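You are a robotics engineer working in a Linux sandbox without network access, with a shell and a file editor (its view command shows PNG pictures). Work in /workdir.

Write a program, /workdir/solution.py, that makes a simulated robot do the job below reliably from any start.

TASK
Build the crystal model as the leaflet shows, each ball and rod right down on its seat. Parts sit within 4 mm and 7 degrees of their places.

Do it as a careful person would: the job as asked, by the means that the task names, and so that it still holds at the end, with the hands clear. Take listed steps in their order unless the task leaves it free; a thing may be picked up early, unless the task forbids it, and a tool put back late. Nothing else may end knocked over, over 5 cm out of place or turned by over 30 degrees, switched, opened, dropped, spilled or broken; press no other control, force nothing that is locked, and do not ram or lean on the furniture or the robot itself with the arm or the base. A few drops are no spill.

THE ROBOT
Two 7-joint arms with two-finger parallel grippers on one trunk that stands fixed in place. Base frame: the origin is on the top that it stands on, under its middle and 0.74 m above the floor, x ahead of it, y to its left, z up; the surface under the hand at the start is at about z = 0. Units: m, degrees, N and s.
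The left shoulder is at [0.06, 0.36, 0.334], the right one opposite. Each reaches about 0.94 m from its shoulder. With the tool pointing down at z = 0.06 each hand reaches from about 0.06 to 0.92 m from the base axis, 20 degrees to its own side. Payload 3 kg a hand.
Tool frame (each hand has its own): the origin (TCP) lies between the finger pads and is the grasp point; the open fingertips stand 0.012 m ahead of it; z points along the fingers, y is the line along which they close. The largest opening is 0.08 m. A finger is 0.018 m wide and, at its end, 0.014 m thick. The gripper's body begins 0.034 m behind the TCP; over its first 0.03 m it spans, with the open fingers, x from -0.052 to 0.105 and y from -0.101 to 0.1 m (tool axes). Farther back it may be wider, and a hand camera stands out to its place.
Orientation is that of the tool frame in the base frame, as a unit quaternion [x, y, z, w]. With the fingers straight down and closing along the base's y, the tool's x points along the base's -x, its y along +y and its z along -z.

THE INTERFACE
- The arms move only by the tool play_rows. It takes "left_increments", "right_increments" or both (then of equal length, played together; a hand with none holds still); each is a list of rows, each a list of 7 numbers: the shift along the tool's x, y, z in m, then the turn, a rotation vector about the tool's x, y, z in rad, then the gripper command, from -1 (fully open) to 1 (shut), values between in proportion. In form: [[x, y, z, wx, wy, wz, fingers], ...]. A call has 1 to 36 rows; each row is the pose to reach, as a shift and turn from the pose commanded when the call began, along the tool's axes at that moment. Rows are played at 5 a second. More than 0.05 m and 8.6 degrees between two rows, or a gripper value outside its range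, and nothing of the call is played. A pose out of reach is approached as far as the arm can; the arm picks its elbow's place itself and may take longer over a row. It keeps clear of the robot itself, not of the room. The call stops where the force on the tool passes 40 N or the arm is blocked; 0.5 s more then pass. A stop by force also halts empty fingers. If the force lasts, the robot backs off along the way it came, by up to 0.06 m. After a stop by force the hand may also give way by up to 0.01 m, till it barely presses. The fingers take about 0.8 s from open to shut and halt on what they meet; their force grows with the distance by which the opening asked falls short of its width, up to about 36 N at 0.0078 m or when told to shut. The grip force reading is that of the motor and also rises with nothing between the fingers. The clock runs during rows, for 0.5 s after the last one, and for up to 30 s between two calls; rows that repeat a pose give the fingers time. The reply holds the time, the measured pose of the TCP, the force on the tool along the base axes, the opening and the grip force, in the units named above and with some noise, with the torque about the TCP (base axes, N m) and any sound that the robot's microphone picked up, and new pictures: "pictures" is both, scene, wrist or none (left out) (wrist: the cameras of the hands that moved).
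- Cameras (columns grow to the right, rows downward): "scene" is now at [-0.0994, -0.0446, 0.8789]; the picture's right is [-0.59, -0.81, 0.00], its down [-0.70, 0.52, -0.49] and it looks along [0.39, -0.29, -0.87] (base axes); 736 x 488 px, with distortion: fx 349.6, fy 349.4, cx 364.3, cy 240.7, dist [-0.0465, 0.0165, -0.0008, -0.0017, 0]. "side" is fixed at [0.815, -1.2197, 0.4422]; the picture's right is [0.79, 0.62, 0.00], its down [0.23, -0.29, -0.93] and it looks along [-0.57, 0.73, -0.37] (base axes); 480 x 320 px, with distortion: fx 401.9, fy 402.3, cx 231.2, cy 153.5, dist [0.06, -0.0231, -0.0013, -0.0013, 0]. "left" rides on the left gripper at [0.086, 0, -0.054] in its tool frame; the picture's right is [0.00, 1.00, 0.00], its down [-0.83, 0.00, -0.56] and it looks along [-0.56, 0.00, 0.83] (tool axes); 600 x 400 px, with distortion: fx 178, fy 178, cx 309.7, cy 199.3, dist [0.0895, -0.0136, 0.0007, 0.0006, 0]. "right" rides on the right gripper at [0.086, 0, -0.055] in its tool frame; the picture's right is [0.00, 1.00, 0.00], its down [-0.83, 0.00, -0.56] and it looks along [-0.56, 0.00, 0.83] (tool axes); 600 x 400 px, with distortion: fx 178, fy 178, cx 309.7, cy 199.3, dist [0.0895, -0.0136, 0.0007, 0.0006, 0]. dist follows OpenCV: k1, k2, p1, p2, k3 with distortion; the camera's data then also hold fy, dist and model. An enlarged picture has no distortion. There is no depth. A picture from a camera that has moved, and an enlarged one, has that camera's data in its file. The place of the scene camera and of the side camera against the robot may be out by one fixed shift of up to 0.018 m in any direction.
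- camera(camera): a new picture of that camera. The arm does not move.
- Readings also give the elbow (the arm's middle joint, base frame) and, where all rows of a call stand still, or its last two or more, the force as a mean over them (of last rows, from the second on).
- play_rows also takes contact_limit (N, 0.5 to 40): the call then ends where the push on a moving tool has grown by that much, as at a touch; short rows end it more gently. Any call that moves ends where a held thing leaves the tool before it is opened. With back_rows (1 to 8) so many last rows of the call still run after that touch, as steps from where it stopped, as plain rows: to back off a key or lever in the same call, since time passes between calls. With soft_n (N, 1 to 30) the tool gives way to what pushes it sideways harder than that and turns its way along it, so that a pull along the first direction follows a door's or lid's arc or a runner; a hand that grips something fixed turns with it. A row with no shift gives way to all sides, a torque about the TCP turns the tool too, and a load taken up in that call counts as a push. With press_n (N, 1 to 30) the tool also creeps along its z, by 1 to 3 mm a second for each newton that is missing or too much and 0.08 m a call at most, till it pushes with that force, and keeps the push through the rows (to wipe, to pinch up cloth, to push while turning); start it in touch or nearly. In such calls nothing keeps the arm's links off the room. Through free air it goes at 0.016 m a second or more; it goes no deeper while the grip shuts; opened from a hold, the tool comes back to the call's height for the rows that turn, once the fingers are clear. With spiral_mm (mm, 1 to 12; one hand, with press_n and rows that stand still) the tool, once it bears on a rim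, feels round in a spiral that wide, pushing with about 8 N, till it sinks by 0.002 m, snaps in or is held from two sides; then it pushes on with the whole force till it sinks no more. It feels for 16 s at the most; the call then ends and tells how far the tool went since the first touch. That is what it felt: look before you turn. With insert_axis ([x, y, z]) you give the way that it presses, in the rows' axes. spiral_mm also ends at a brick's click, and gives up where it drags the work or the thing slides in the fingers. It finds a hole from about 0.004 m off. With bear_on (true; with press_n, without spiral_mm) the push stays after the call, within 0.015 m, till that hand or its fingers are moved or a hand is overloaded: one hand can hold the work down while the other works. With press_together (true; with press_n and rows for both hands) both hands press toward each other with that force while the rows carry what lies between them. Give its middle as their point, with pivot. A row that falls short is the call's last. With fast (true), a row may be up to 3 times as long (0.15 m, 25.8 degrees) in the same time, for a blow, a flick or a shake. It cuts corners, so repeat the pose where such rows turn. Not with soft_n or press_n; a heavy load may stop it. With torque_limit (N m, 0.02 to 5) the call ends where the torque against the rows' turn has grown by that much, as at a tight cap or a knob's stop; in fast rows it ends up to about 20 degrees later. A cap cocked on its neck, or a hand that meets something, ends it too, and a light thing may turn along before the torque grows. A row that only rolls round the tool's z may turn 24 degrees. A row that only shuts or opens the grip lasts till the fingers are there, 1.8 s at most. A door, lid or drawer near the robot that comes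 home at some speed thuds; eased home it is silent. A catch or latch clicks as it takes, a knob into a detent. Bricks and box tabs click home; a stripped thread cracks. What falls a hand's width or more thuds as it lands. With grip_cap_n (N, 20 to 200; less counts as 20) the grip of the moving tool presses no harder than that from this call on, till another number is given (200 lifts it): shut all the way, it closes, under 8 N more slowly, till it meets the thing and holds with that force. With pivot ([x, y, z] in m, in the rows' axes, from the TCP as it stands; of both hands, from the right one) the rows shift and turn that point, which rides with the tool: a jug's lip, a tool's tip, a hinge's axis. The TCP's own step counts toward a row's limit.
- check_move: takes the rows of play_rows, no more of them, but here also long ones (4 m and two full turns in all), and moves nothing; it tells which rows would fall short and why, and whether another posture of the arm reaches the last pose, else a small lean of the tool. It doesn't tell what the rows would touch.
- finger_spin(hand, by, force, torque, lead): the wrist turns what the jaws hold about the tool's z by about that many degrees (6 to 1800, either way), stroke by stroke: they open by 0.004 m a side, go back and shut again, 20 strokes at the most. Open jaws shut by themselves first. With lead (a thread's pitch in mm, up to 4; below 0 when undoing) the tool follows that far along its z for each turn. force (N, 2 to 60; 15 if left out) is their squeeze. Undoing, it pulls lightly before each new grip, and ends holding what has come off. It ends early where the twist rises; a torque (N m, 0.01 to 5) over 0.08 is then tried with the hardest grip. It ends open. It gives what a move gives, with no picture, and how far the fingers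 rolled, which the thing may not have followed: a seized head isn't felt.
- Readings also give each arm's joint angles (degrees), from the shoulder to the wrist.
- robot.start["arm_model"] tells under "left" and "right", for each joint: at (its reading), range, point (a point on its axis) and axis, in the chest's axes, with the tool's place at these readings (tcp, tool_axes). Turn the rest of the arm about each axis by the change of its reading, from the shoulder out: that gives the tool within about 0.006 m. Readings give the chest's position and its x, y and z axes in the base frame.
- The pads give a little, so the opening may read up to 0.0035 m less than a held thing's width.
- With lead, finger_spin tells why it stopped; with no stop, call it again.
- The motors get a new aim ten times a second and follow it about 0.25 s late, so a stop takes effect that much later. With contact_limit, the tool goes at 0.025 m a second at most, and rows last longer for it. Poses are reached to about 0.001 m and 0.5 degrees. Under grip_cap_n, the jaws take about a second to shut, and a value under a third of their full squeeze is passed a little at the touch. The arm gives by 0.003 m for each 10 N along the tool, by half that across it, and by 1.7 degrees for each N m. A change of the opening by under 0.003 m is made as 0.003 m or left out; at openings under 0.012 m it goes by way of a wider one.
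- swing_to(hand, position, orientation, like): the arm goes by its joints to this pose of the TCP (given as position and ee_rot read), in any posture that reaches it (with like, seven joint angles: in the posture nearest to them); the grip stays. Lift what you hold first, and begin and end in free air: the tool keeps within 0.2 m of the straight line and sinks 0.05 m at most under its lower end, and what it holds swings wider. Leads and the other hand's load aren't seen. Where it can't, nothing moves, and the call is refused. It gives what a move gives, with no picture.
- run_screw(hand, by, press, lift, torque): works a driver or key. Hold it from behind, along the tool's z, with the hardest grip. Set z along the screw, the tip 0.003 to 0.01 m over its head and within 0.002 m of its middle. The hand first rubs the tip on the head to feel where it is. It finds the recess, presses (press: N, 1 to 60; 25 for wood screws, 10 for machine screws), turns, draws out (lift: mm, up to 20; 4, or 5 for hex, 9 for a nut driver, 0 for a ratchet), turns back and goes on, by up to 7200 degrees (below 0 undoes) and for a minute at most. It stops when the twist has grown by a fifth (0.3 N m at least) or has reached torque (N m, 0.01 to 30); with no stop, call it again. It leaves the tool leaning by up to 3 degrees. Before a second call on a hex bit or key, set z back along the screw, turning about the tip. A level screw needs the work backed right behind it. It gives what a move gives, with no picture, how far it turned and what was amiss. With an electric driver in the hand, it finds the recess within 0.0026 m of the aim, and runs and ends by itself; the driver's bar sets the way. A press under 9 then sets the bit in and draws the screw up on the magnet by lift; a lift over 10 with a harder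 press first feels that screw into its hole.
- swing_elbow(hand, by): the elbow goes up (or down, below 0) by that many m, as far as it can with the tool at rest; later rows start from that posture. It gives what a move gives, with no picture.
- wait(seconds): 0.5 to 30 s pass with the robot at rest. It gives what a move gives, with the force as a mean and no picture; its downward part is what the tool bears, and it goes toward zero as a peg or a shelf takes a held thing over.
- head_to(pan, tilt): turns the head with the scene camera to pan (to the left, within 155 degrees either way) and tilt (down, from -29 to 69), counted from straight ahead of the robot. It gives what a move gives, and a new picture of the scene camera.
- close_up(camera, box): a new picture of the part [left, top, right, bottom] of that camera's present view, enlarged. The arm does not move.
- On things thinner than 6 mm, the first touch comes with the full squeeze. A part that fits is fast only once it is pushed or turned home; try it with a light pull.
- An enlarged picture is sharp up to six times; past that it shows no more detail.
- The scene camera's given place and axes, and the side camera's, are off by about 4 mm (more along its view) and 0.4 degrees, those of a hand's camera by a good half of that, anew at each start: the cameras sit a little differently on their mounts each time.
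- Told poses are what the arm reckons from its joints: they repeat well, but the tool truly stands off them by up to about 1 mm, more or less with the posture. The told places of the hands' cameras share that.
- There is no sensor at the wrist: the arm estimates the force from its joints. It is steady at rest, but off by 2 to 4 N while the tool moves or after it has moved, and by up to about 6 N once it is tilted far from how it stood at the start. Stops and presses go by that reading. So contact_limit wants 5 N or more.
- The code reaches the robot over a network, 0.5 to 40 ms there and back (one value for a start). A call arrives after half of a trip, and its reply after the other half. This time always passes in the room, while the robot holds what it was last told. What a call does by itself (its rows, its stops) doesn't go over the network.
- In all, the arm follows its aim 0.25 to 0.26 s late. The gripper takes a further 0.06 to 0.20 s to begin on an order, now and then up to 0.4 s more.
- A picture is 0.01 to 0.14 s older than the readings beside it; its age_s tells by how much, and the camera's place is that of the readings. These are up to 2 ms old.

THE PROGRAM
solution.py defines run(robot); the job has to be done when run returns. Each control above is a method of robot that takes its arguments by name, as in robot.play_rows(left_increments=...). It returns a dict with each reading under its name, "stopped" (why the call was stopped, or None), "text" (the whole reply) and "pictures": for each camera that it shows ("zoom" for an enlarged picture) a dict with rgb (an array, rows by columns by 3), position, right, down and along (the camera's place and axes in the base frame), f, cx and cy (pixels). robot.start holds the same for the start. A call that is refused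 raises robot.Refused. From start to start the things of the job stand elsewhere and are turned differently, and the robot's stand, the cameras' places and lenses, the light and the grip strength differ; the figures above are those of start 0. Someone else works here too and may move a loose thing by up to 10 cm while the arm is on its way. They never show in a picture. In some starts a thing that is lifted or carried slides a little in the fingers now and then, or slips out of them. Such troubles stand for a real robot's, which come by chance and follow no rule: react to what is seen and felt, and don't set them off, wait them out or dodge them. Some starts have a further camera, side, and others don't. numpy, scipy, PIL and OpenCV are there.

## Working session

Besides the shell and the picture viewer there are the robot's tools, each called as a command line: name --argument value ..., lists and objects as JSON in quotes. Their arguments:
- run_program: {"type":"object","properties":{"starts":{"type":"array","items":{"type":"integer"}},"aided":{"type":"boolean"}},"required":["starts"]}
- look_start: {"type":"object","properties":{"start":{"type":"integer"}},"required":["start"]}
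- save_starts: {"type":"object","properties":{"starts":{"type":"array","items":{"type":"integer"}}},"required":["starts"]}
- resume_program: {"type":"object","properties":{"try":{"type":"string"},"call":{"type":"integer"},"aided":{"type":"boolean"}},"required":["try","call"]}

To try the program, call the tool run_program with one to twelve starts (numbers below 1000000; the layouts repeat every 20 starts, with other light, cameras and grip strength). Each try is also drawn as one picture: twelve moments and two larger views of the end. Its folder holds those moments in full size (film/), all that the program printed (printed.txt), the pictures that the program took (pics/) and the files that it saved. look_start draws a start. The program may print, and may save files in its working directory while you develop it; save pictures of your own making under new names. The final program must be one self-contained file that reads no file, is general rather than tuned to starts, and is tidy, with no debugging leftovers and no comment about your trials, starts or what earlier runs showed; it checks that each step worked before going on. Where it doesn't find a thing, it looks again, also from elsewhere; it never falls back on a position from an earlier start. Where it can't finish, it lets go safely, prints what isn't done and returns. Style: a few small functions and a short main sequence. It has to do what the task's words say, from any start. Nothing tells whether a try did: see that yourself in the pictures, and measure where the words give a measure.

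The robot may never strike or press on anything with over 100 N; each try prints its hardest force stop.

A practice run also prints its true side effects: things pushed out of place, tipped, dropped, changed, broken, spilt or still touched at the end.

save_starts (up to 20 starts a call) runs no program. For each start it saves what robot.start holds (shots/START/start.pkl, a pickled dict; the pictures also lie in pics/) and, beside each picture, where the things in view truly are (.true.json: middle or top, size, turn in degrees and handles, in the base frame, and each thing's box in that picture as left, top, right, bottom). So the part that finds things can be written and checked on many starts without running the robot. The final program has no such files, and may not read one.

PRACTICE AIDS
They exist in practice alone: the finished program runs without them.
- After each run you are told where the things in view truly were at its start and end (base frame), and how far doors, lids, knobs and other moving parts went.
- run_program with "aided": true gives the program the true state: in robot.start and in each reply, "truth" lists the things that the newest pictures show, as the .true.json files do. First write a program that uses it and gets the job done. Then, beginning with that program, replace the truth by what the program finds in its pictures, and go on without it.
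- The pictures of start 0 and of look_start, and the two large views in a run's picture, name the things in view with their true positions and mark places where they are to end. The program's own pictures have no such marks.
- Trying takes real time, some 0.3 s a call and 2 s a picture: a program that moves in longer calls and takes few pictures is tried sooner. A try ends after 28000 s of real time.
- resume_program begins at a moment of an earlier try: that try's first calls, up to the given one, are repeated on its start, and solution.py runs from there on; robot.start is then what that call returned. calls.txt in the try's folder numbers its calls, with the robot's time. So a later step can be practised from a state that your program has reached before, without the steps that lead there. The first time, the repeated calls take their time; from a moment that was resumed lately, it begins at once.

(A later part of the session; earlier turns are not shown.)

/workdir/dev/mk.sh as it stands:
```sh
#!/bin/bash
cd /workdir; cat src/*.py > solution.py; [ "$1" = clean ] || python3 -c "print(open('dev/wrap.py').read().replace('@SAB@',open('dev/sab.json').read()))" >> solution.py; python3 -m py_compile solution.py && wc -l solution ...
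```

```bash
cd /workdir && echo '{}' > dev/sab.json && bash dev/mk.sh clean && cat dev/wrap.py && cat tmp/t64.py && cat tmp/t21.py && cat tmp/t56.py && cat dev/sum.py
```

```text
1554 solution.py


# ================= development wrapper =================
import pickle as _pk, time as _tm, sys as _sys, os as _os, traceback as _tb
_LOGF=open('log.txt','w'); _REC=[]; _S={'n':0,'t':0,'truth':[],'fit':0}
def _log(*a):
    print(f"[{_S['n']:4d} {_S['t']:6.1f}]",*a,file=_LOGF); _LOGF.flush()
def _mm(v): return '('+' '.join(f'{x*1e3:.1f}' for x in v)+')'
class _Robot:
    def __init__(s,r): s._r=r; s.start=r.start; s.Refused=r.Refused
    def __getattr__(s,name):
        f=getattr(s._r,name)
        def g(**k):
            _S['n']+=1
            if name=='play_rows' and 'drop' in _S:
                row,g_=_S.pop('drop'); rows=k['right_increments']
                if row>=len(rows)-1: _S['drop']=max(0,row-len(rows)-2),g_
                else:
                    for x in rows[row:]: x[6]=g_
                    f(**k); _log('SABOTAGE row',row,'of',len(rows)); _S['n']+=1; k=dict(right_increments=[[0,0,0,0,0,0,1]]*3)
            try: r=f(**k)
            except s._r.Refused as e:
                _log('REFUSED',name,e); _S['n']-=1; raise
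            if 'clock' in r: _S['t']=r['clock']
            if r.get('truth'): _S['truth']=r['truth']
            extra=[l[:160] for l in r['text'].split('\n') if l and not l.startswith(('left_','right_','chest','head','clock','right joints allow','stopped in'))]
            if name in ('swing_elbow','swing_to') or name=='play_rows' and 'right_increments' in k:
                err=''
                if 'goal' in _S:
                    (p,R),ld=_S.pop('goal'); p1,R1=np.array(r['right_position']),Rot.from_quat(r['right_ee_rot']).as_matrix(); tip=ld.at([0,0,-ld.shape.foot]) if ld else np.zeros(3)
                    err='err '+_mm(p1-p)+(' tip '+_mm(p1+R1@tip-p-R@tip) if ld else '')
                _log('  play' if name=='play_rows' else '  '+name,len(k.get('right_increments',())),k.get('contact_limit',''),_mm(r['right_position']),err,'F',r['right_force'],'gap',r['right_finger_gap'],'q',np.round(r['right_joint angles']).astype(int),'elb',np.round(r['right_elbow'],2),(r['stopped'] or '')[:70],extra or '')
            elif name=='check_move' and 'every row is in reach' not in r['text']: _log('  check',r['text'][:260].replace('\n',' '))
            elif name=='close_up': r['pictures']['zoom']['call']=_S['n']
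            return r
        return g
_P0=Arm.play
def _play(s,poses,**k):
    _S['goal']=poses[-1],s.load; return _P0(s,poses,**k)
Arm.play=_play
_V0=View.__init__
def _vinit(s,picture,mount,fingers=()):
    _V0(s,picture,mount,fingers); s.meta={k:v for k,v in picture.items() if k!='rgb'}; s.mount=mount
View.__init__=_vinit
def _pack(t): return (t.kind,t.p.copy(),t.R.copy())
def _truth(t):
    key={'base':'base','frame':'frame','stemmed ball':'stemmed'}.get(t.kind,t.kind); c=t.at([0,0,{'base':.018,'stemmed ball':-.0415}.get(t.kind,0)])
    T=[x for x in _S['truth'] if key in x['name'] and (t.kind!='red ball' or 'stemmed' not in x['name']) and norm(np.array(x['centre'])-c)<.025]
    return f"true-est {_mm(np.array(T[0]['centre'])-c)} tilt {T[0]['tilt']}" if T else ''
_fit0=fit
def fit(things,views,scene,shift,twist,reach=0.003,axes=np.eye(3),mount=None,near=None):
    who=_sys._getframe(1).f_code.co_name; b=things[0].copy()
    rec=dict(who=who,n=_S['n'],things=[scene.index(t) if t in scene else _pack(t) for t in things],scene=[_pack(t) for t in scene],views=[(v.meta,v.fingers,v.mount.copy()) for v in views],args=(shift,twist,reach,axes,None,near))
    s=_fit0(things,views,scene,shift,twist,reach,axes,mount,near); t=things[0]
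    rec['after']=[_pack(x) for x in things]; rec['share']=s
    if who=='match': who='spot_load' if _sys._getframe(2).f_code.co_name=='settle' else ''; rec['who']=who
    if who in ('calibrate','spot_load','spot_part','spot_seat','put'):
        _REC.append(rec); _log(f'#{len(_REC)-1}',who+'*'*(near is not None),t.kind,f'share {s:.2f} d',_mm((t.p-b.p)@axes),'rot',np.round(np.degrees(Rot.from_matrix(t.R@b.R.T).as_rotvec())@axes,1),f'tilt {angle(t.axis,UP):.1f}',_truth(t))
    return s
def _wrap(name,after=None):
    f=globals()[name]
    def g(*a,**k):
        t=_tm.process_time()
        try: r=f(*a,**k)
        except Trouble as e:
            _log('TROUBLE in',name,':',e); raise
        if after: after(a,r,_tm.process_time()-t)
        return r
    globals()[name]=g
def _keep(who,views,things):
    _REC.append(dict(who=who,n=_S['n'],views=[(v.meta,v.fingers,v.mount.copy()) for v in views],scene=[_pack(x) for x in things],things=[],after=[])); return f'#{len(_REC)-1}'
def _desc(x): return f'{x.kind} {_mm(x.p)} tilt {angle(x.axis,UP):.0f} head {heading(x.axis):.0f} {_truth(x)}'
def _stock(a,r,t):
    b=a[0]; _log(_keep('stock',a[1],b.things),f'STOCK cpu {t:.1f} mount',_mm(b.arm.mount),'missing',{k:missing(b,k) for k in OPENING if missing(b,k)},'built',len(b.built),[_desc(x) for x in b.loose if angle(x.axis,UP)>2])
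_wrap('take_stock',_stock)
_id0=identify
def identify(ball,views,scene):
    r=_id0(ball,views,scene)
    if _sys._getframe(1).f_code.co_name=='second_look': _log(_keep('second',views,scene+[r]*bool(r)),'SECOND',r and _desc(r))
    return r
_wrap('find_rod',lambda a,r,t:_log(_keep('shafts',a[0],a[1]+[r]*bool(r)),f'SHAFTS cpu {t:.1f}',r and _desc(r)))
_wrap('slips',lambda a,r,t:_log(_keep('slips',a[2],a[0].things+[a[1]]),'SEARCH',a[1].kind))
import json as _js
_START=_os.getcwd().rsplit('start',1)[-1]; _SAB=_js.loads('''@SAB@''').get(_START,[]); _CNT={}
def _took(a,r,t):
    b=a[0]; arm=b.arm; k=arm.load.kind; _CNT[k]=_CNT.get(k,0)+1; ax=arm.load.axis
    _log(f'TOOK {k} cpu {t:.1f} posture',np.round(posture(*arm.pose),2),'load',_mm(arm.load.p),f'tilt {np.degrees(np.arctan2(ax[0],-ax[2])):.0f} roll {np.degrees(np.arcsin(ax[1])):.0f}')
    for kind,n,row in _SAB:
        if kind==k and n==_CNT[k]: _S['drop']=row,1-(arm.gap+.014)/.04
_wrap('take',_took)
_wrap('put',lambda a,r,t:_log(f'PUT {a[1].kind} {len(a[0].built)} cpu {t:.1f} posture',np.round(posture(*a[0].arm.pose),2)))
_wrap('press_home',lambda a,r,t:_log(f'  short {r*1e3:.1f}'))
for _n in ('carry','survey'): _wrap(_n)
_run0=run
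def run(robot):
    np.set_printoptions(suppress=True,linewidth=200)
    try: _run0(_Robot(robot))
    except Exception:
        _log(_tb.format_exc()); raise
    finally: _log(f'END cpu {_tm.process_time():.0f}'); _pk.dump(_REC,open('rec.pkl','wb'))
import re,glob
n=0
for f in sorted(glob.glob('runs/0[012]*_start*/log.txt')):
    L=open(f).read().split('\n'); n+=1; tg=None; lift=None
    for i,l in enumerate(L):
        m=re.match(r'\[\s*(\d+)\s+(\S+)\]\s+play (\d+) (\S*) ?\((\S+) (\S+) (\S+)\).* gap (\S+)',l)
        if m:
            gap=float(m[8]); P=tuple(round(float(m[k])) for k in (5,6,7))
            if m[3]=='2' and 'tip' not in l: tg=float(m[2]); p0=P
            prev=(float(m[2]),P,m[3]) if 0 else None
        if 'slipped out' in l and 'TROUBLE' in l:
            pl=[x for x in L[:i] if '  play' in x][-2:]
            g=[re.match(r'\[\s*(\d+)\s+(\S+)\]\s+play (\d+) (\S*) ?\((\S+) (\S+) (\S+)\)',x) for x in pl]
            nxt=next((x for x in L[i:] if 'STOCK' in x),'')
            print(f[5:-8],l.split(':')[-1][:22],l.split('in ')[1][:6],'between %.1f and %.1f s after grip'%(float(g[0][2])-tg,float(g[1][2])-tg),p0,'->',tuple(round(float(g[1][k])) for k in (5,6,7)),nxt[nxt.find('missing'):][:130])
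print(n)
# the whole job on a kinematic stand-in, with perfect sight
import os,sys; sys.path.insert(0,'tmp')
from t11 import *
import sol
class Fake:
    class Refused(Exception): pass
    def __init__(s,k):
        s.start=pickle.load(open(f'shots/{k}/start.pkl','rb')); s.L=Linkage(s.start); s.q=np.radians([s.start['right_joint angles']]); s.st=dict(s.start); s.t=0; s.minx=1; s.sw=0; s.lsw=0; s.tl=0; s.H=[]; s.miss=0
        s.p=np.array(s.st['right_position']); s.R=Rot.from_quat(s.st['right_ee_rot']).as_matrix(); s.w=None
    def rep(s,stopped=None):
        s.st=dict(s.st,right_position=s.p,right_ee_rot=Rot.from_matrix(s.R).as_quat(),text='',stopped=stopped); s.st['right_joint angles']=np.degrees(s.q[0]); return s.st
    def play_rows(s,right_increments=None,contact_limit=None,**k):
        if right_increments is None: return s.rep()
        poses=[(s.p+s.R@r[:3],s.R@Rot.from_rotvec(r[3:6]).as_matrix()) for r in right_increments]
        for P in in_steps([(s.p,s.R)]+poses,0.008):
            s.q,w=s.L.step(s.q,*P); s.miss=max(s.miss,w[0]/1e3)
        s.p,s.R=poses[-1]; s.t+=.5+.2*len(poses); s.tl+=bool(s.w)*(.5+.2*len(poses)); f=right_increments[-1][6]; s.st['right_finger_gap']=max((1-f)*.04,s.w or 0); return s.rep()
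    def check_move(s,**k): return {'text':'every row is in reach'}
    def swing_to(s,like,**k): s.q=np.radians([like]); s.p,s.R=HUB; s.sw+=1; s.lsw+=bool(s.w); s.t+=3; return s.rep()
def spot_part(b,part): b.arm.robot.w=part.shape.width-.0015
sol.spot_part=spot_part; sol.spot_load=sol.spot_seat=lambda *a:None; sol.close_ups=lambda *a:[]; sol.fit=lambda *a,**k:1
def press(b,seat,pose): b.arm.move([pose],.004); b.arm.robot.H.append(f'{seat.kind[0]}{angle(pose[1][:,2],-UP):.0f}/{np.degrees(b.arm.robot.q[0,3]):.0f}'); b.arm.robot.w=None; return 0
sol.press_home=press
for k in map(int,sys.argv[1:]):
    b=bench_of(k); r=Fake(k); b.arm=Arm(r); b.filled=set(); b.failures=0; make_room(b.arm); r.miss=0; t0=time.time(); line=[]
    for spread in (1,2,3):
        b.arm.picture=lambda *a:0; line.append(str(len(overview(b,spread,0))//2))
    b.arm.look=lambda *a:0; line.append(str(len(look_round(b,b.plates['base'],.01)))); r.t=0
    for a in range(1 if os.environ.get("D") else 4):
        try: build(b); break
        except Trouble as e: line.append(f'[{len(b.built)}] {e}'); b.failures+=1; back_off(b.arm)
    print(k,f'cpu {time.time()-t0:.0f} t {r.t:.0f} held {r.tl:.0f} swings {r.sw} loaded {r.lsw} miss {r.miss*1e3:.1f} built {len(b.built)}',' '.join(line),*(r.H if os.environ.get('H') else ()),flush=True)
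import sys; sys.path.insert(0,'/workdir/dev')
from ov import *
def d(x): return x and f'{(x.p*1e3).round(1)} t{angle(x.axis,UP):.0f} h{heading(x.axis):.0f}'
def plan_view(things,extra=()):
    im=np.full((420,800,3),255,'u1'); P=lambda p:(int((p[1]+.92)*1000),int((p[0]-.08)*1000))
    for t in things:
        if t.shape.box is not None and t.kind!='leaflet': cv2.polylines(im,[np.array([P(q) for q in t.at(t.shape.marks[0][0])])],True,(0,0,0),1)
        if t.kind=='leaflet': cv2.polylines(im,[np.array([P(q) for q in t.at(t.shape.marks[0][0])])],True,(0,128,255),1); continue
        for q in t.beads():
            if q[3]>0: cv2.circle(im,P(q),int(q[3]*1000),(0,0,255) if t in extra else (0,140,0) if q[2]<.07 else (200,0,0),1)
    cv2.circle(im,P(SHOULDER),80,(128,128,128),1)
    return im
ims=[]
for s,(sc,F) in pickle.load(open('tmp/rods.pkl','rb')).items():
    sc=[Thing(*x) for x in sc]; pl={t.kind:t for t in sc if t.kind in PLATES+('leaflet',)}
    b=Bench(None,pl); b.built={seat:b.goal(seat) for st in LEAFLET[:3] for seat in st}
    loose=[t for t in sc if t.kind in('frame','green ball','red ball')]+[b.goal(x) for x in SPARE if x.kind=='corner rod' and x.spot[0]<0][:3]
    b.loose=loose; rods=[Thing(*x) for x in F]; ims.append(plan_view(b.things+rods,rods))
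    for rod in rods:
        best=[]
        for l in holds('corner rod'):
            slant=turn('z',heading(rod.axis))@turn('y',angle(rod.axis,UP)); T=slant@turn('z',np.arange(0,360,10)[:,None]); T=np.vstack([T,T@turn('x',180)])
            R=T@l.R.T; P=rod.p-R@l.p; ok=strain(P,R)<np.inf
            if not ok.any(): continue
            P,R=P[ok],R[ok]; f=np.min([clearance(P+z*UP,R,.024,b.things) for z in (0,.02,.05)],axis=0); i=f.argmax()
            best.append((f[i],l,P[i],R[i]))
        if not best: print(s,d(rod),'no strain-ok pose'); continue
        f,l,P,R=max(best,key=lambda x:x[0])
        lim=[(t.kind,round(1e3*min(clearance((P+z*UP)[None],R[None],.024,[t])[0] for z in (0,.02,.05)),1)) for t in b.things]
        print(s,d(rod),f'free {f*1e3:.1f} tilt {np.degrees(np.arctan2(l.axis[0],-l.axis[2])):.0f}',sorted(lim,key=lambda x:x[1])[:3])
mont(ims,3,w=640)
# compact summary of runs: sum.py NNN [starts]
import sys,glob,re
for d in sorted(glob.glob(f'/workdir/runs/{sys.argv[1]}_start*'),key=lambda d:int(d.rsplit('start')[-1])):
    if sys.argv[2:] and d.rsplit('start')[-1] not in sys.argv[2:]: continue
    out=[];sh=[]
    for l in open(d+'/log.txt'):
        h,l=l[:13],l[14:].strip()
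        if l.startswith('short'): sh.append(l.split()[1])
        elif l.startswith('PUT'):
            k=l.split()[1][:2]; out.append(k+('('+','.join(sh)+')' if len(sh)>1 or float(sh[0])>2.5 else '')); sh=[]
        elif 'STOCK' in l:
            m=l.split('missing')[1]
            out.append('|S' if m.startswith(' {} ') and m.endswith('[]') else '\n   '+l.split()[0]+' S'+m+'\n  ')
        elif 'SEARCH' in l: out.append('?'+l.split()[0])
        elif l.startswith('swing_elbow'): out.append('^')
        elif re.search('TROUBLE|SECOND|SHAFTS|SABOTAGE|REFUSED|Error|END',l): out.append('\n   '+h+' '+('('+','.join(sh)+') ' if sh else '')+l[:260]+'\n  '); sh=[]
    T=open(d+'/log.txt').read(); E=[float(x) for x in re.findall(r'elb \[ *(-?[\d.]+)',T)]
    print(d.split('/')[-1],'elb',min(E),set(re.findall(r"'([^']*leant on[^']*)'",T)) or '',re.sub(r'\n\s*\n','\n',' '.join(out)).rstrip())
```

```bash
cd /workdir && cat src/b_vision.py src/c_find.py
```

```text
# ---------------------------------------------------------------- pictures

# Weights of log red, green and blue that give more on a surface of that tone than beside it.
TINTS = {'green': (-0.5, 1, -0.5), 'red': (1, -1, 0), 'blue': (-0.5, -0.5, 1), 'wood': (1, -0.5, -0.5),
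         'light': (1, 0, 0), 'dark': (-0.4, -0.4, -0.2), 'metal': (0, 0, 0), 'bore': (0, 0, 0)}
STEEL = (0.2, -1, 0.8)          # likewise for steel against the mat and the plates, whatever the shadows and highlights
CHROMA = {'green': (-0.6, -0.42), 'red': (1.0, -0.08), 'blue': (-0.35, 0.53)}      # log red/green, log blue/green


def camera_pose(picture):
    axes = np.array([picture[k] for k in ('right', 'down', 'along')]).T
    return np.array(picture['position']), Rot.from_matrix(axes).as_matrix()


class View:
    """An undistorted picture. mount corrects the camera's told place: a shift and a turn in its own axes."""

    def __init__(self, picture, mount, fingers=()):
        soft = cv2.GaussianBlur(picture['rgb'].astype('f4'), (0, 0), 0.8)
        self.root, self.log = np.sqrt(soft), np.log(soft + 4)
        steel = cv2.GaussianBlur(self.log @ np.float32(STEEL), (0, 0), 1.0)
        self.steel = np.maximum(steel, np.percentile(steel[::8, ::8], 40)).astype('f4')
        self.size = np.array(soft.shape[1::-1])
        self.f, self.centre = picture['f'], np.array([picture['cx'], picture['cy']])
        self.told, self.fingers = camera_pose(picture), fingers
        self.remount(mount)

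    def remount(self, mount):
        self.p = self.told[0] + self.told[1] @ mount[:3]
        self.R = self.told[1] @ Rot.from_rotvec(mount[3:]).as_matrix()

    def project(self, points):
        q = (points - self.p) @ self.R
        depth = np.maximum(q[..., 2], 0.005)
        return self.centre + self.f * q[..., :2] / depth[..., None], depth

    def rays(self, uv):
        return unit(np.c_[(uv - self.centre) / self.f, np.ones(len(uv))]) @ self.R.T

    def shows(self, uv, margin=3):
        return np.all((uv >= margin) & (uv <= self.size - 1 - margin), axis=-1)

    def tint(self, tone):
        return self.log @ np.float32(TINTS[tone])

    def patches(self, colour):
        chroma = self.log[..., ::2] - self.log[..., 1:2] + [0, 0.08]
        a, b = np.array(CHROMA[colour]) / norm(np.array(CHROMA[colour])) ** 2
        return (chroma @ [a, b] - 0.6 * np.abs(chroma @ [-b, a]) > 0.48).astype('u1')

    def sample(self, image, uv):
        flat = uv.reshape(-1, 2).astype('f4')
        grid = np.resize(flat, (len(flat) // 1000 + 1, 1000, 2))
        values = cv2.remap(image, grid, None, cv2.INTER_LINEAR, borderMode=cv2.BORDER_REPLICATE)
        return values.reshape(-1, *image.shape[2:])[:len(flat)].reshape(uv.shape[:-1] + image.shape[2:])

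    def hull(self, cloud):
        """The corners of a convex cloud's outline, in space and in the picture."""
        uv = self.project(cloud)[0]
        corners = cv2.convexHull(uv.astype('f4'), returnPoints=False).ravel()
        return cloud[corners], uv[corners]

    def cover(self, things):
        """A test of which points of a thing show in the picture, with these things and the fingers in the way.
        Points that are to show alone must have none of the things behind them either."""
        nearest, owner = np.full(self.size[::-1], 9.0, 'f4'), np.full(self.size[::-1], -2, 'f4')
        clouds = [(i, t.at(cloud)) for i, t in enumerate(things) for cloud, _ in t.shape.solids]
        clouds = [(self.project(c)[1].min(), i, c) for i, c in clouds + [(-2, cloud) for cloud in self.fingers]]
        for depth, i, cloud in sorted((c for c in clouds if c[0] > 0.01), key=lambda c: -c[0]):
            corners = np.round(self.hull(cloud)[1]).astype('i4')
            for image, value in ((nearest, float(depth)), (owner, i)):
                cv2.polylines(cv2.fillConvexPoly(image, corners, value), [corners], True, value, 4)
        slabs = [t for t in things if t.kind in ('base', 'rack')]

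        def seen(thing, points, alone=False):
            uv, depth = self.project(points)
            u, v = np.moveaxis(np.clip(np.round(uv), 0, self.size - 1).astype(int), -1, 0)
            own = owner[v, u] == (things.index(thing) if thing in things else -1)
            clear = self.shows(uv) & (own | (nearest[v, u] > (8 if alone else depth)))
            for slab in slabs:
                eye, q, (x, y, top) = slab.local(self.p), slab.local(points), slab.shape.box[1]
                crossing = eye + (q - eye) * (eye[2] - top) / np.maximum(eye[2] - q[..., 2:], 1e-6)
                clear &= (q[..., 2] > top - 0.001) | np.any(np.abs(crossing[..., :2]) > (x, y), axis=-1)
            return clear

        return seen

    def contrast(self, uv, normal, span):
        """How plainly an edge across the normal shows within span of each point, from 0 to 1."""
        along = normal[..., ::-1] * [1, -1]
        across, beside = (norm(self.sample(self.root, uv + span * d) - self.sample(self.root, uv - span * d))
                          for d in (normal, along))
        plain = np.maximum(across - beside, 0)
        return plain / (plain + 0.6)

    def edges(self, uv, normal, reach, tints):
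        """How far along its normal the likeliest edge lies from each point, and its strength."""
        t = np.arange(-np.ceil(reach) - 1, np.ceil(reach) + 1.1, 0.5)
        lines = uv[:, None] + t[:, None] * normal[:, None]
        along = (normal[:, ::-1] * [1, -1])[:, None]
        profile = sum(self.sample(self.root, lines + k * along) for k in (-1.5, 0, 1.5)) / 3
        slope = profile[:, 2:] - profile[:, :-2]
        strength = norm(slope) * (np.sum(slope / (profile[:, 1:-1] + 1) * tints[:, None], axis=2) <= 0)
        before, here, after = strength[:, :-2], strength[:, 1:-1], strength[:, 2:]
        merit = (here >= before) * (here > after) * here / (here + 0.8) * np.exp(-(t[2:-2] / reach) ** 2)
        best = np.arange(len(uv)), merit.argmax(axis=1)
        bend = np.maximum(2 * here[best] - before[best] - after[best], 1e-6)
        offset = t[2:-2][best[1]] + np.clip(0.25 * (after[best] - before[best]) / bend, -0.25, 0.25)
        return offset, here[best] * (merit[best] > 0)


def within(polygon, uv, margin=0.0):
    sides = unit(np.roll(polygon, -1, axis=0) - polygon)[:, ::-1] * [1, -1]
    return np.max(uv @ sides.T - np.sum(sides * polygon, axis=1), axis=1) < margin


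def outline(view, thing, seen):
    """Rows for the visible points of a thing's outline and marks: place, normal in the picture, tone and piece."""
    shape, rows = thing.shape, [np.zeros((0, 7))]
    hulls = [(cloud[:, 2].mean(), view.hull(thing.at(cloud))[1]) for cloud, _ in shape.solids]
    for i, (cloud, tone, side) in enumerate([(*solid, 0) for solid in shape.solids] + shape.marks):
        if side and shape.box is None and side * unit(view.p - thing.at(cloud[0])) @ thing.axis < 0.3:
            continue
        points, corners = view.hull(thing.at(cloud))
        depth = view.project(points)[1]
        if depth.max() < 0.02 or np.any(corners.min(axis=0) > view.size) or np.any(corners.max(axis=0) < 0):
            continue
        sides = np.roll(points, -1, axis=0) - points
        ends = np.r_[0, np.cumsum(norm(sides))]
        s = np.linspace(0, ends[-1], int(np.clip(ends[-1] * view.f / depth.mean() / 4, 16, 300)), endpoint=False)
        k = np.searchsorted(ends, s, 'right') - 1
        P = points[k] + (s - ends[k])[:, None] * unit(sides)[k]
        uv, keep = view.project(P)[0], seen(thing, P)
        for j, (z, hull) in enumerate(hulls):
            if j != i and side * (z - cloud[0, 2]) >= 0:
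                keep &= ~within(hull, uv, 1.0)
        normal = unit(view.project(P + 0.001 * unit(sides)[k])[0] - uv)[:, ::-1] * [1, -1]
        rows.append(np.c_[P, normal, np.tile([list(TINTS).index(tone), i], (len(P), 1))][keep])
    return np.vstack(rows)


def edge_equations(view, things, seen, reach, near):
    """For each outline point: its edge's offset and the reach in pixels, its weight, piece, and how motions shift it."""
    rows = np.vstack([outline(view, thing, seen) + np.eye(7)[6] * 100 * i for i, thing in enumerate(things)])
    if near is not None:
        rows = rows[norm(rows[:, :3] - near) < 0.026]
    if len(rows) < 8:
        return None
    P, normal, tones = rows[:, :3], rows[:, 3:5], np.eye(len(TINTS))[rows[:, 5].astype(int)]
    uv, depth = view.project(P)
    zoom, piece = view.f / depth, rows[:, 6].astype(int)
    reach = max(1.5, reach * np.median(zoom))
    offset, strength = view.edges(uv, normal, reach, tones @ list(TINTS.values()))
    weight = np.clip(strength / 0.3 - 0.5, 0, 1) * 15 / (np.bincount(piece)[piece] + 30) / (0.16 + (0.00015 * zoom) ** 2)
    slant = np.sum((uv - view.centre) * normal, axis=1) / view.f
    push = (np.c_[normal, -slant] * zoom[:, None]) @ view.R.T
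    effect = np.c_[push, np.cross(P - things[0].p, push), -push @ view.R, -np.cross(P - view.p, push) @ view.R,
                   tones * zoom[:, None]]
    return offset, np.full(len(P), reach), weight, piece, effect


def fit(things, views, scene, shift, twist, reach=0.003, axes=np.eye(3), mount=None, near=None):
    """Move things, as one body, onto their edges in the views; return the share of their outline that lies on one.

    shift (m) and twist (degrees) tell how far they may be off along and about the axes. A given mount is refined too.
    Where near is given, only the outline close to that point counts. The edges of each tone may all lie a little
    inside or outside, as shiny rims do. In the share, small pieces count almost as much as large ones.
    """
    covers = [view.cover(scene) for view in views]
    spread = np.r_[np.ones(3) * shift, np.ones(3) * np.radians(twist),
                   np.repeat([0.0025, 0.004], 3) * (mount is not None), np.full(len(TINTS), 0.00015)]
    scale = np.diag(spread)
    scale[:6, :6] = np.kron(np.eye(2), axes) * spread[:6]
    total = 0 * spread
    for width in np.geomspace(reach, 0.0004, 7):
        found = [e for e in (edge_equations(v, things, seen, width, near) for v, seen in zip(views, covers)) if e]
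        if not found:
            return 0.0
        offset, pixels, weight, piece, effect = (np.concatenate(column) for column in zip(*found))
        effect, step = effect @ scale, 0 * spread
        for _ in range(6):
            miss = offset - effect @ step
            w = weight / (1 + (miss / (0.35 * pixels)) ** 2) ** 2
            step = np.linalg.solve(effect.T * w @ effect + np.eye(len(step)), effect.T * w @ offset - total)
        total[:12], motion = total[:12] + step[:12], scale @ step
        pivot, R = things[0].p, Rot.from_rotvec(motion[3:6]).as_matrix()
        for thing in things:
            thing.p, thing.R = pivot + motion[:3] + R @ (thing.p - pivot), R @ thing.R
        if mount is not None:
            mount += motion[6:12]
            for view in views:
                view.remount(mount)
    return np.average((weight > 0) & (np.abs(miss) < 0.6 * pixels), weights=1 / (np.bincount(piece)[piece] + 20))


# ---------------------------------------------------------------- finding things

AREA = np.array([[0.02, -1.16], [0.66, 0.1]])       # the part of the table that is searched
CELL = 0.002
WAYS = directions(2)


def contours(mask):
    return cv2.findContours(mask, cv2.RETR_EXTERNAL, cv2.CHAIN_APPROX_NONE)[0]


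def ball_sights(view, colour):
    """The direction and angular radius of each round patch of that colour."""
    mask, sights = view.patches(colour), []
    for contour in contours(mask) if colour == 'blue' else ():      # its shaft cuts into the blue ball's patch
        cv2.fillConvexPoly(mask, cv2.convexHull(contour), 1)
    for contour in contours(mask):
        area, rim = cv2.contourArea(contour), view.rays(contour[view.shows(contour, 1)].astype(float))
        if area < 50 or len(rim) < 20:
            continue
        inside = cv2.distanceTransform(cv2.drawContours(0 * mask, [contour], 0, 1, -1), cv2.DIST_L2, 5)
        while inside.max() > max(4, 0.1 * np.sqrt(area)):
            _, size, _, peak = cv2.minMaxLoc(inside)
            cv2.circle(inside, peak, int(1.5 * size), 0, -1)
            way = view.rays(np.array([peak], float))[0]
            radius = np.percentile(angle(rim, way), 100 * min(0.7, 3 * size / len(rim)))
            for slack in (0.3, 0.2, 0.12, 0.08, 0.07, 0.07):
                near = np.abs(angle(rim, way) - radius) < slack * radius
                if near.sum() > 8:
                    plane = np.linalg.lstsq(rim[near], np.ones(near.sum()), rcond=None)[0]
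                    way, radius = unit(plane), np.degrees(np.arccos(min(1 - 1e-9, 1 / norm(plane))))
            sectors = np.unique(np.argmax(rim[near] @ spokes(way, 24).T, axis=1))
            if len(sectors) > 11 and all(angle(way, w) > 0.5 * r for w, r in sights):
                sights.append((way, 1.04 * radius + np.degrees(1 / view.f)))      # a ball's rim mirrors its surroundings
    return sights


def find_balls(views, colour):
    """Where balls of that colour are, each seen in at least two views."""
    shape = SHAPES[colour]
    sights = [(v, way, shape.radius / np.sin(np.radians(radius)))
              for v in views for way, radius in ball_sights(v, colour)]
    if not sights:
        return []
    eyes, ways, ranges = (np.array(column) for column in zip(*[(v.p, way, far) for v, way, far in sights]))
    guesses = []
    for i, j in itertools.combinations(range(len(sights)), 2):
        if norm(eyes[i] - eyes[j]) > 0.03 and angle(ways[i], ways[j]) > 6:
            s, t = np.linalg.lstsq(np.c_[ways[i], -ways[j]], eyes[j] - eyes[i], rcond=None)[0]
            p = (eyes[i] + s * ways[i] + eyes[j] + t * ways[j]) / 2
            misfit = np.hypot(norm(np.cross(p - eyes, ways)) / 0.004, (norm(p - eyes) / ranges - 1) / 0.11)
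            if max(misfit[i], misfit[j]) < 1 and 0.005 < p[2] < 0.215:
                guesses.append((np.maximum(1 - misfit ** 2, 0), p, [i, j]))
    found, free = [], np.ones(len(sights), bool)
    for votes, p, pair in sorted(guesses, key=lambda g: -g[0].sum()):
        if free[pair].all() and all(norm(p - t.p) > 1.5 * shape.radius for t in found):
            free &= votes == 0
            found.append(Thing(colour, p))
    return found


def aloft(points, scene):
    """Which points lie above the table and the plates."""
    outside = [box_distance(t.local(points + 0.003 * UP), t.shape.box) > 0 for t in scene if t.kind in PLATES]
    return np.all([points[..., 2] > -0.003] + outside, axis=0)


def showing(views, points):
    return [view for view in views if view.shows(view.project(points)[0]).any()]


def shaft_contrast(views, scene, a, b):
    """How plainly both sides of a shaft show, for each pair of end points a and b."""
    points = a[:, None] + np.linspace(0.04, 0.96, 12)[:, None] * (b - a)[:, None]
    total, count = np.zeros(len(a)), 4
    for view in showing(views, points):
        side = 0.005 * unit(np.cross((b - a)[:, None], points - view.p))
        left, right = view.project(points + side)[0], view.project(points - side)[0]
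        width, normal = norm(left - right), unit(left - right)
        seen = view.cover(scene)(None, points) & (norm(left[:, :1] - left[:, -1:]) > 2 * width)
        span = np.maximum(0.12 * width, 1.2)[..., None]
        plain = np.sqrt(view.contrast(left, normal, span) * view.contrast(right, normal, span))
        total, count = total + np.sum(seen * plain, axis=1), count + seen.sum(axis=1)
    return total / count


def aim_stem(part, views, scene, ways):
    """The rod turned about its ball to those of these ways that the views bear out best."""
    scene, guesses = scene + [Thing(part.shape.colour, part.p)], []
    merit = np.mean([shaft_contrast(views, scene, part.p + low * ways, part.p + high * ways)
                     for low, high in part.shape.stems], axis=0)
    for _ in range(5):
        way = ways[merit.argmax()]
        merit[angle(ways, way) < 5] = -1
        guesses.append(part.turned(align(part.axis, way)))
    return guesses


def steel_judge(views, scene):
    """A function that tells how plainly a lying shaft shows by its tint, from 0 to 1, for each pair of end points."""
    covers = {view: view.cover(scene) for view in views}

    def plainness(ends):
        spans = np.diff(ends, axis=1)
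        points = ends[:, :1] + np.linspace(0.01, 0.99, 14)[:, None] * spans
        total, count = np.zeros(len(ends)), 1 + 0.8 * len(views)
        for view in showing(views, points):
            side = np.cross(unit(spans), unit(points - view.p))
            tints = [view.sample(view.steel, view.project(points + r * unit(side))[0]) for r in (-0.007, -0.002, 0.002, 0.007)]
            rise = np.maximum(np.minimum(*tints[1:3]) - np.maximum(*tints[::3]), 0)
            seen = covers[view](None, points, alone=True) * norm(side) ** 2
            total, count = total + np.sum(seen * np.tanh(rise / 0.045), axis=1), count + seen.sum(axis=1)
        return total / count * aloft(points - 0.005 * UP, scene).mean(axis=1)

    return plainness


def steel_spots(views, scene):
    """Points low over the table at which most views show a narrow patch of steel that the scene doesn't explain."""
    (x0, y0), (x1, y1) = AREA
    grid = np.mgrid[x0:x1:0.005, y0:y1:0.005, 0.007:0.1:0.005].reshape(3, -1).T
    grid, total, count = grid[aloft(grid, scene)], 0, 1
    for view in views:
        ridges = cv2.morphologyEx(view.steel, cv2.MORPH_TOPHAT, np.ones((int(view.f / 20),) * 2))
        seen = view.cover(scene)(None, grid, alone=True)
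        total, count = total + seen * (view.sample(ridges, view.project(grid)[0]) > 0.045), count + seen
    return grid[total > 0.55 * count]


def rod_ends(middles, ways):
    return middles[..., None, :] + SHAPES['corner rod'].foot * np.stack([-ways, ways], axis=-2)


def hone_rod(ends, plainness):
    """The ends of a corner rod, moved to where it shows best nearby."""
    scatter = np.random.default_rng(0).normal(size=(500, 2, 2)) * (np.arange(500) > 0)[:, None, None]
    for spread in np.geomspace(0.006, 0.0005, 7):
        tries = ends + spread * scatter @ spokes(unit(ends[1] - ends[0]), 4)[:2]
        a, b = tries[plainness(tries).argmax()]
        tries = rod_ends((a + b) / 2 + np.linspace(-8, 8, 61)[:, None] * spread * unit(b - a), unit(b - a))
        ends = tries[plainness(tries).argmax()]
    return ends


def find_rod(views, scene, near=None):
    """The plainest corner rod that lies or leans anywhere, or near the given one; or None."""
    plainness, honed = steel_judge(views, scene), []
    if near:
        guesses = rod_ends(near.p[None], near.axis)
    else:
        spots = steel_spots(views, scene)
        a, b = spots[np.random.default_rng(0).permutation(cKDTree(spots).query_pairs(0.1, output_type='ndarray'))[:30000].T]
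        guesses = rod_ends((a + b) / 2, unit(a - b))[norm(a - b) > 0.03]
    guesses = guesses[np.argsort(-plainness(guesses))]
    while len(guesses) and len(honed) < 5:
        honed.append(hone_rod(guesses[0], plainness))
        guesses = guesses[norm(guesses.mean(axis=1) - guesses[0].mean(axis=0)) > 0.02]
    merit = plainness(np.reshape(honed, (-1, 2, 3)))
    if merit.max(initial=0) < 0.5:
        return None
    a, b = sorted(honed[merit.argmax()], key=lambda end: end[2])
    rod = Thing('corner rod', (a + b) / 2, align(UP, b - a))
    sunk = (rod.moved(-drop * UP) for drop in np.arange(0.003, -0.005, -0.0005))     # it seems higher than it is
    return next((t for t in sunk if aloft(t.beads()[:, :3] - 0.008 * UP, scene).all()), rod)


def bore_contrast(part, views, scene, ways, held):
    """How plainly the mouth of a ball's bore shows, for each of these ways that the bore may run.
    It is dark, unless the ball is held up and something pale shows through."""
    total, count, around, colour = 0, 0.7, spokes(ways, 8), part.shape.colour
    for view in views:
        glow = np.dstack([view.log[..., 1 if colour == 'green' else 0], view.tint(colour)])
        facing = ways @ unit(view.p - part.p)
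        mouth = part.p + 0.0158 * np.sign(facing)[:, None] * ways
        seen = np.clip((np.abs(facing) - 0.3) / 0.3, 0, 1) * view.cover(scene + [part])(part, mouth)
        inner, outer = (view.sample(glow, view.project(mouth[:, None] + r * around)[0]) for r in (0.0022, 0.0058))
        darker, paler = np.moveaxis(outer - inner, -1, 0)
        plain = np.clip(np.sort(darker + 0.7 * held * np.maximum(paler, 0), axis=1)[:, :6], -0.5, 0.8).mean(axis=1)
        total, count = total + seen * plain, count + seen
    return total / count


def aim_bore(part, views, scene, ways, held=False):
    """The ball turned to the one of these ways in which its bore shows best, and how well it does."""
    merit = bore_contrast(part, views, scene, ways, held)
    return part.turned(align(part.axis, ways[merit.argmax()])), merit.max()


def identify(ball, views, scene):
    """The part that a coloured ball belongs to, as it lies among the other things of the scene; or None."""
    if fit([ball], views, scene + [ball], 0.003, 0) < 0.3:
        return None
    upright = Thing({'green': 'green ball', 'red': 'red ball', 'blue': 'centre rod'}[ball.kind], ball.p)
    if not upright.shape.stems:
        bored, plain = aim_bore(upright, views, scene, WAYS[WAYS[:, 2] >= 0])
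        if plain > 0.15 or ball.kind == 'green':
            part = upright if angle(bored.axis, UP) < 12 else bored
            fit([part], views, scene + [part], 0.002, 4 * (part is bored))
            return part
        upright.kind = 'stemmed ball'
    tips = ball.p - upright.shape.foot * WAYS
    resting = aloft(tips, scene) & (tips[:, 2] < 0.065) & (WAYS[:, 2] > (-0.3 if ball.kind == 'red' else 0))
    guesses = aim_stem(upright, views, scene, WAYS[resting]) if resting.any() else []
    shares = {guess: fit([guess], views, scene + [guess], 0.002, 4) for guess in guesses}
    if tips[0, 2] > -0.004:
        shares[upright] = fit([upright], views, scene + [upright], 0.002, 0) + 0.08
    return max(shares, key=shares.get, default=None)


def plan_edges(views, z, tone):
    """The edges of that tone as they lie in the level plane at height z: a map of capped gradients."""
    x, y = (np.arange(low, high, CELL) for low, high in AREA.T)
    grid = np.stack([*np.meshgrid(x, y), np.full((len(y), len(x)), z)], axis=-1)
    total, count = 0, 0.5
    for view in views:
        uv = view.project(grid)[0]
        plan = cv2.GaussianBlur(view.sample(view.tint(tone), uv), (0, 0), 0.8)
        slope = np.dstack(np.gradient(plan)[::-1])
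        seen = view.shows(uv, 6)[..., None]
        total, count = total + seen * slope / (norm(slope)[..., None] + 0.03), count + seen
    return (total / count).astype('f4')


def square_guesses(edges, rectangles, count=3):
    """The best places and turns for nested rectangles (half length, half width, 1 if the tone lies inside else -1)."""
    half = int(max(np.hypot(x, y) for x, y, _ in rectangles) / CELL) + 2
    padded = cv2.copyMakeBorder(edges, half, half, half, half, cv2.BORDER_CONSTANT)
    best, yaws = np.zeros(edges.shape[:2]), np.zeros(edges.shape[:2])
    for yaw in np.arange(0, 90 if rectangles[0][0] == rectangles[0][1] else 180, 2.0):
        template, R = np.zeros((2 * half + 1, 2 * half + 1, 2), 'f4'), turn('z', yaw)[:2, :2]
        for x, y, sign in rectangles:
            corners = np.array([(-x, -y), (x, -y), (x, y), (-x, y)]) @ R.T / CELL + half
            for a, b in zip(corners, np.roll(corners, -1, axis=0)):
                u, v = np.round(np.linspace(a, b, 200)).astype(int).T
                template[v, u] = sign * unit(b - a)[::-1] * [-1, 1]
        merit = cv2.matchTemplate(padded, template, cv2.TM_CCORR) / np.sum(template ** 2)
        best, yaws = np.maximum(best, merit), np.where(merit > best, yaw, yaws)
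    for _ in range(count):
        _, _, _, (u, v) = cv2.minMaxLoc(best)
        yield AREA[0] + CELL * np.array([u, v]), yaws[v, u]
        cv2.circle(best, (u, v), 4, 0, -1)


def find_square(views, kind, scene, known=None):
    """Find the base, the rack or the tray, first where it is known to have stood; or None."""
    def match(plate):
        return fit([plate], views, scene, (0.004, 0.004, 0.0007), (0, 0, 2), 0.005)

    if known and match(known) > 0.5:
        return known
    rim, tone, _ = SHAPES[kind].marks[0]
    guesses = [Thing(kind, np.r_[xy, 0], turn('z', (yaw + 90) % 180 - 90))
               for xy, yaw in square_guesses(plan_edges(views, rim[2, 2], tone), [(*rim[2, :2], 1)])]
    shares = {guess: match(guess) for guess in guesses + [known] * bool(known)}
    return max((guess for guess in shares if shares[guess] > 0.35), key=shares.get, default=None)


def find_frame(views, scene):
    """Find the frame on its rails, or else lying level or aslant at another height; or None."""
    found = []
    for z in (0.021, 0.004, 0.012, 0.03, 0.04, 0.05, 0.135, 0.15, 0.16, 0.17, 0.18):
        for xy, yaw in square_guesses(plan_edges(views, z + 0.002, 'dark'), [(0.074, 0.074, 1), (0.066, 0.066, -1)], 2):
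            frame = Thing('frame', np.r_[xy, z], turn('z', yaw))
            tilt = 5 if found else 0.05
            share = [fit([frame], views, scene, (0.004, 0.004, tilt / 500), (tilt, tilt, 2), r) for r in (0.008, 0.003)][-1]
            if share > (0.75 if found else 0.6):
                return frame
            found.append((share, frame))
    share, frame = max(found, key=lambda pair: pair[0])
    return frame if share > 0.5 else None
```

View /workdir/start0/pics/000_scene.png

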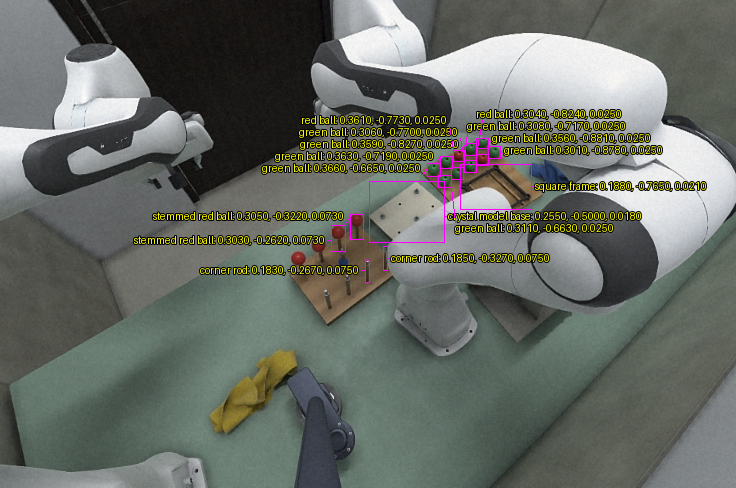

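run_program --starts '[52]'

```text
start 52: the program ran to its end; ended at 729 s after 652 calls; force stops 0; side effects: none; picture: runs/024_start52/film.png
truly, at the start (base frame, m): crystal model base middle [0.385, -0.481, 0.018], turned -79.0 degrees; green ball middle [0.432, -0.885, 0.025], turned 91.0 degrees; green ball middle [0.431, -0.831, 0.025], turned 91.0 degrees; green ball middle [0.43, -0.723, 0.025], turned 91.0 degrees; green ball middle [0.429, -0.669, 0.025], turned 91.0 degrees; green ball middle [0.377, -0.885, 0.025], turned 91.0 degrees; green ball middle [0.376, -0.777, 0.025], turned 91.0 degrees; green ball middle [0.375, -0.723, 0.025], turned 91.0 degrees; green ball middle [0.344, -0.611, 0.018], turned -4.0 degrees; red ball middle [0.431, -0.777, 0.025], turned 91.0 degrees; red ball middle [0.376, -0.831, 0.025], turned 91.0 degrees; square frame middle [0.258, -0.779, 0.021], turned 91.0 degrees; stemmed red ball middle [0.385, -0.32, 0.073], turned 90.0 degrees; corner rod middle [0.265, -0.32, 0.075], turned 90.0 degrees; stemmed red ball middle [0.385, -0.26, 0.073], turned 90.0 degrees; corner rod middle [0.265, -0.26, 0.075], turned 90.0 degrees
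truly, at the end (base frame, m): crystal model base middle [0.385, -0.481, 0.018], turned -79.0 degrees; green ball middle [0.468, -0.536, 0.181], turned 151.0 degrees; green ball middle [0.44, -0.399, 0.18], turned -148.0 degrees; green ball middle [0.303, -0.426, 0.18], turned 121.0 degrees; green ball middle [0.33, -0.563, 0.181], turned 91.0 degrees; green ball middle [0.468, -0.536, 0.041], turned 122.0 degrees; green ball middle [0.33, -0.563, 0.041], turned 132.0 degrees; green ball middle [0.439, -0.398, 0.041], turned 70.0 degrees; green ball middle [0.303, -0.427, 0.041], turned -175.0 degrees; red ball middle [0.385, -0.482, 0.181], turned 158.0 degrees; red ball middle [0.385, -0.481, 0.041], turned 153.0 degrees; square frame middle [0.385, -0.481, 0.16], turned -169.0 degrees; stemmed red ball middle [0.316, -0.495, 0.069], turned 60.0 degrees; corner rod middle [0.468, -0.536, 0.107], turned 61.0 degrees; stemmed red ball middle [0.399, -0.55, 0.069], turned 10.0 degrees; corner rod middle [0.439, -0.398, 0.107], turned 70.0 degrees
The model is built.
```

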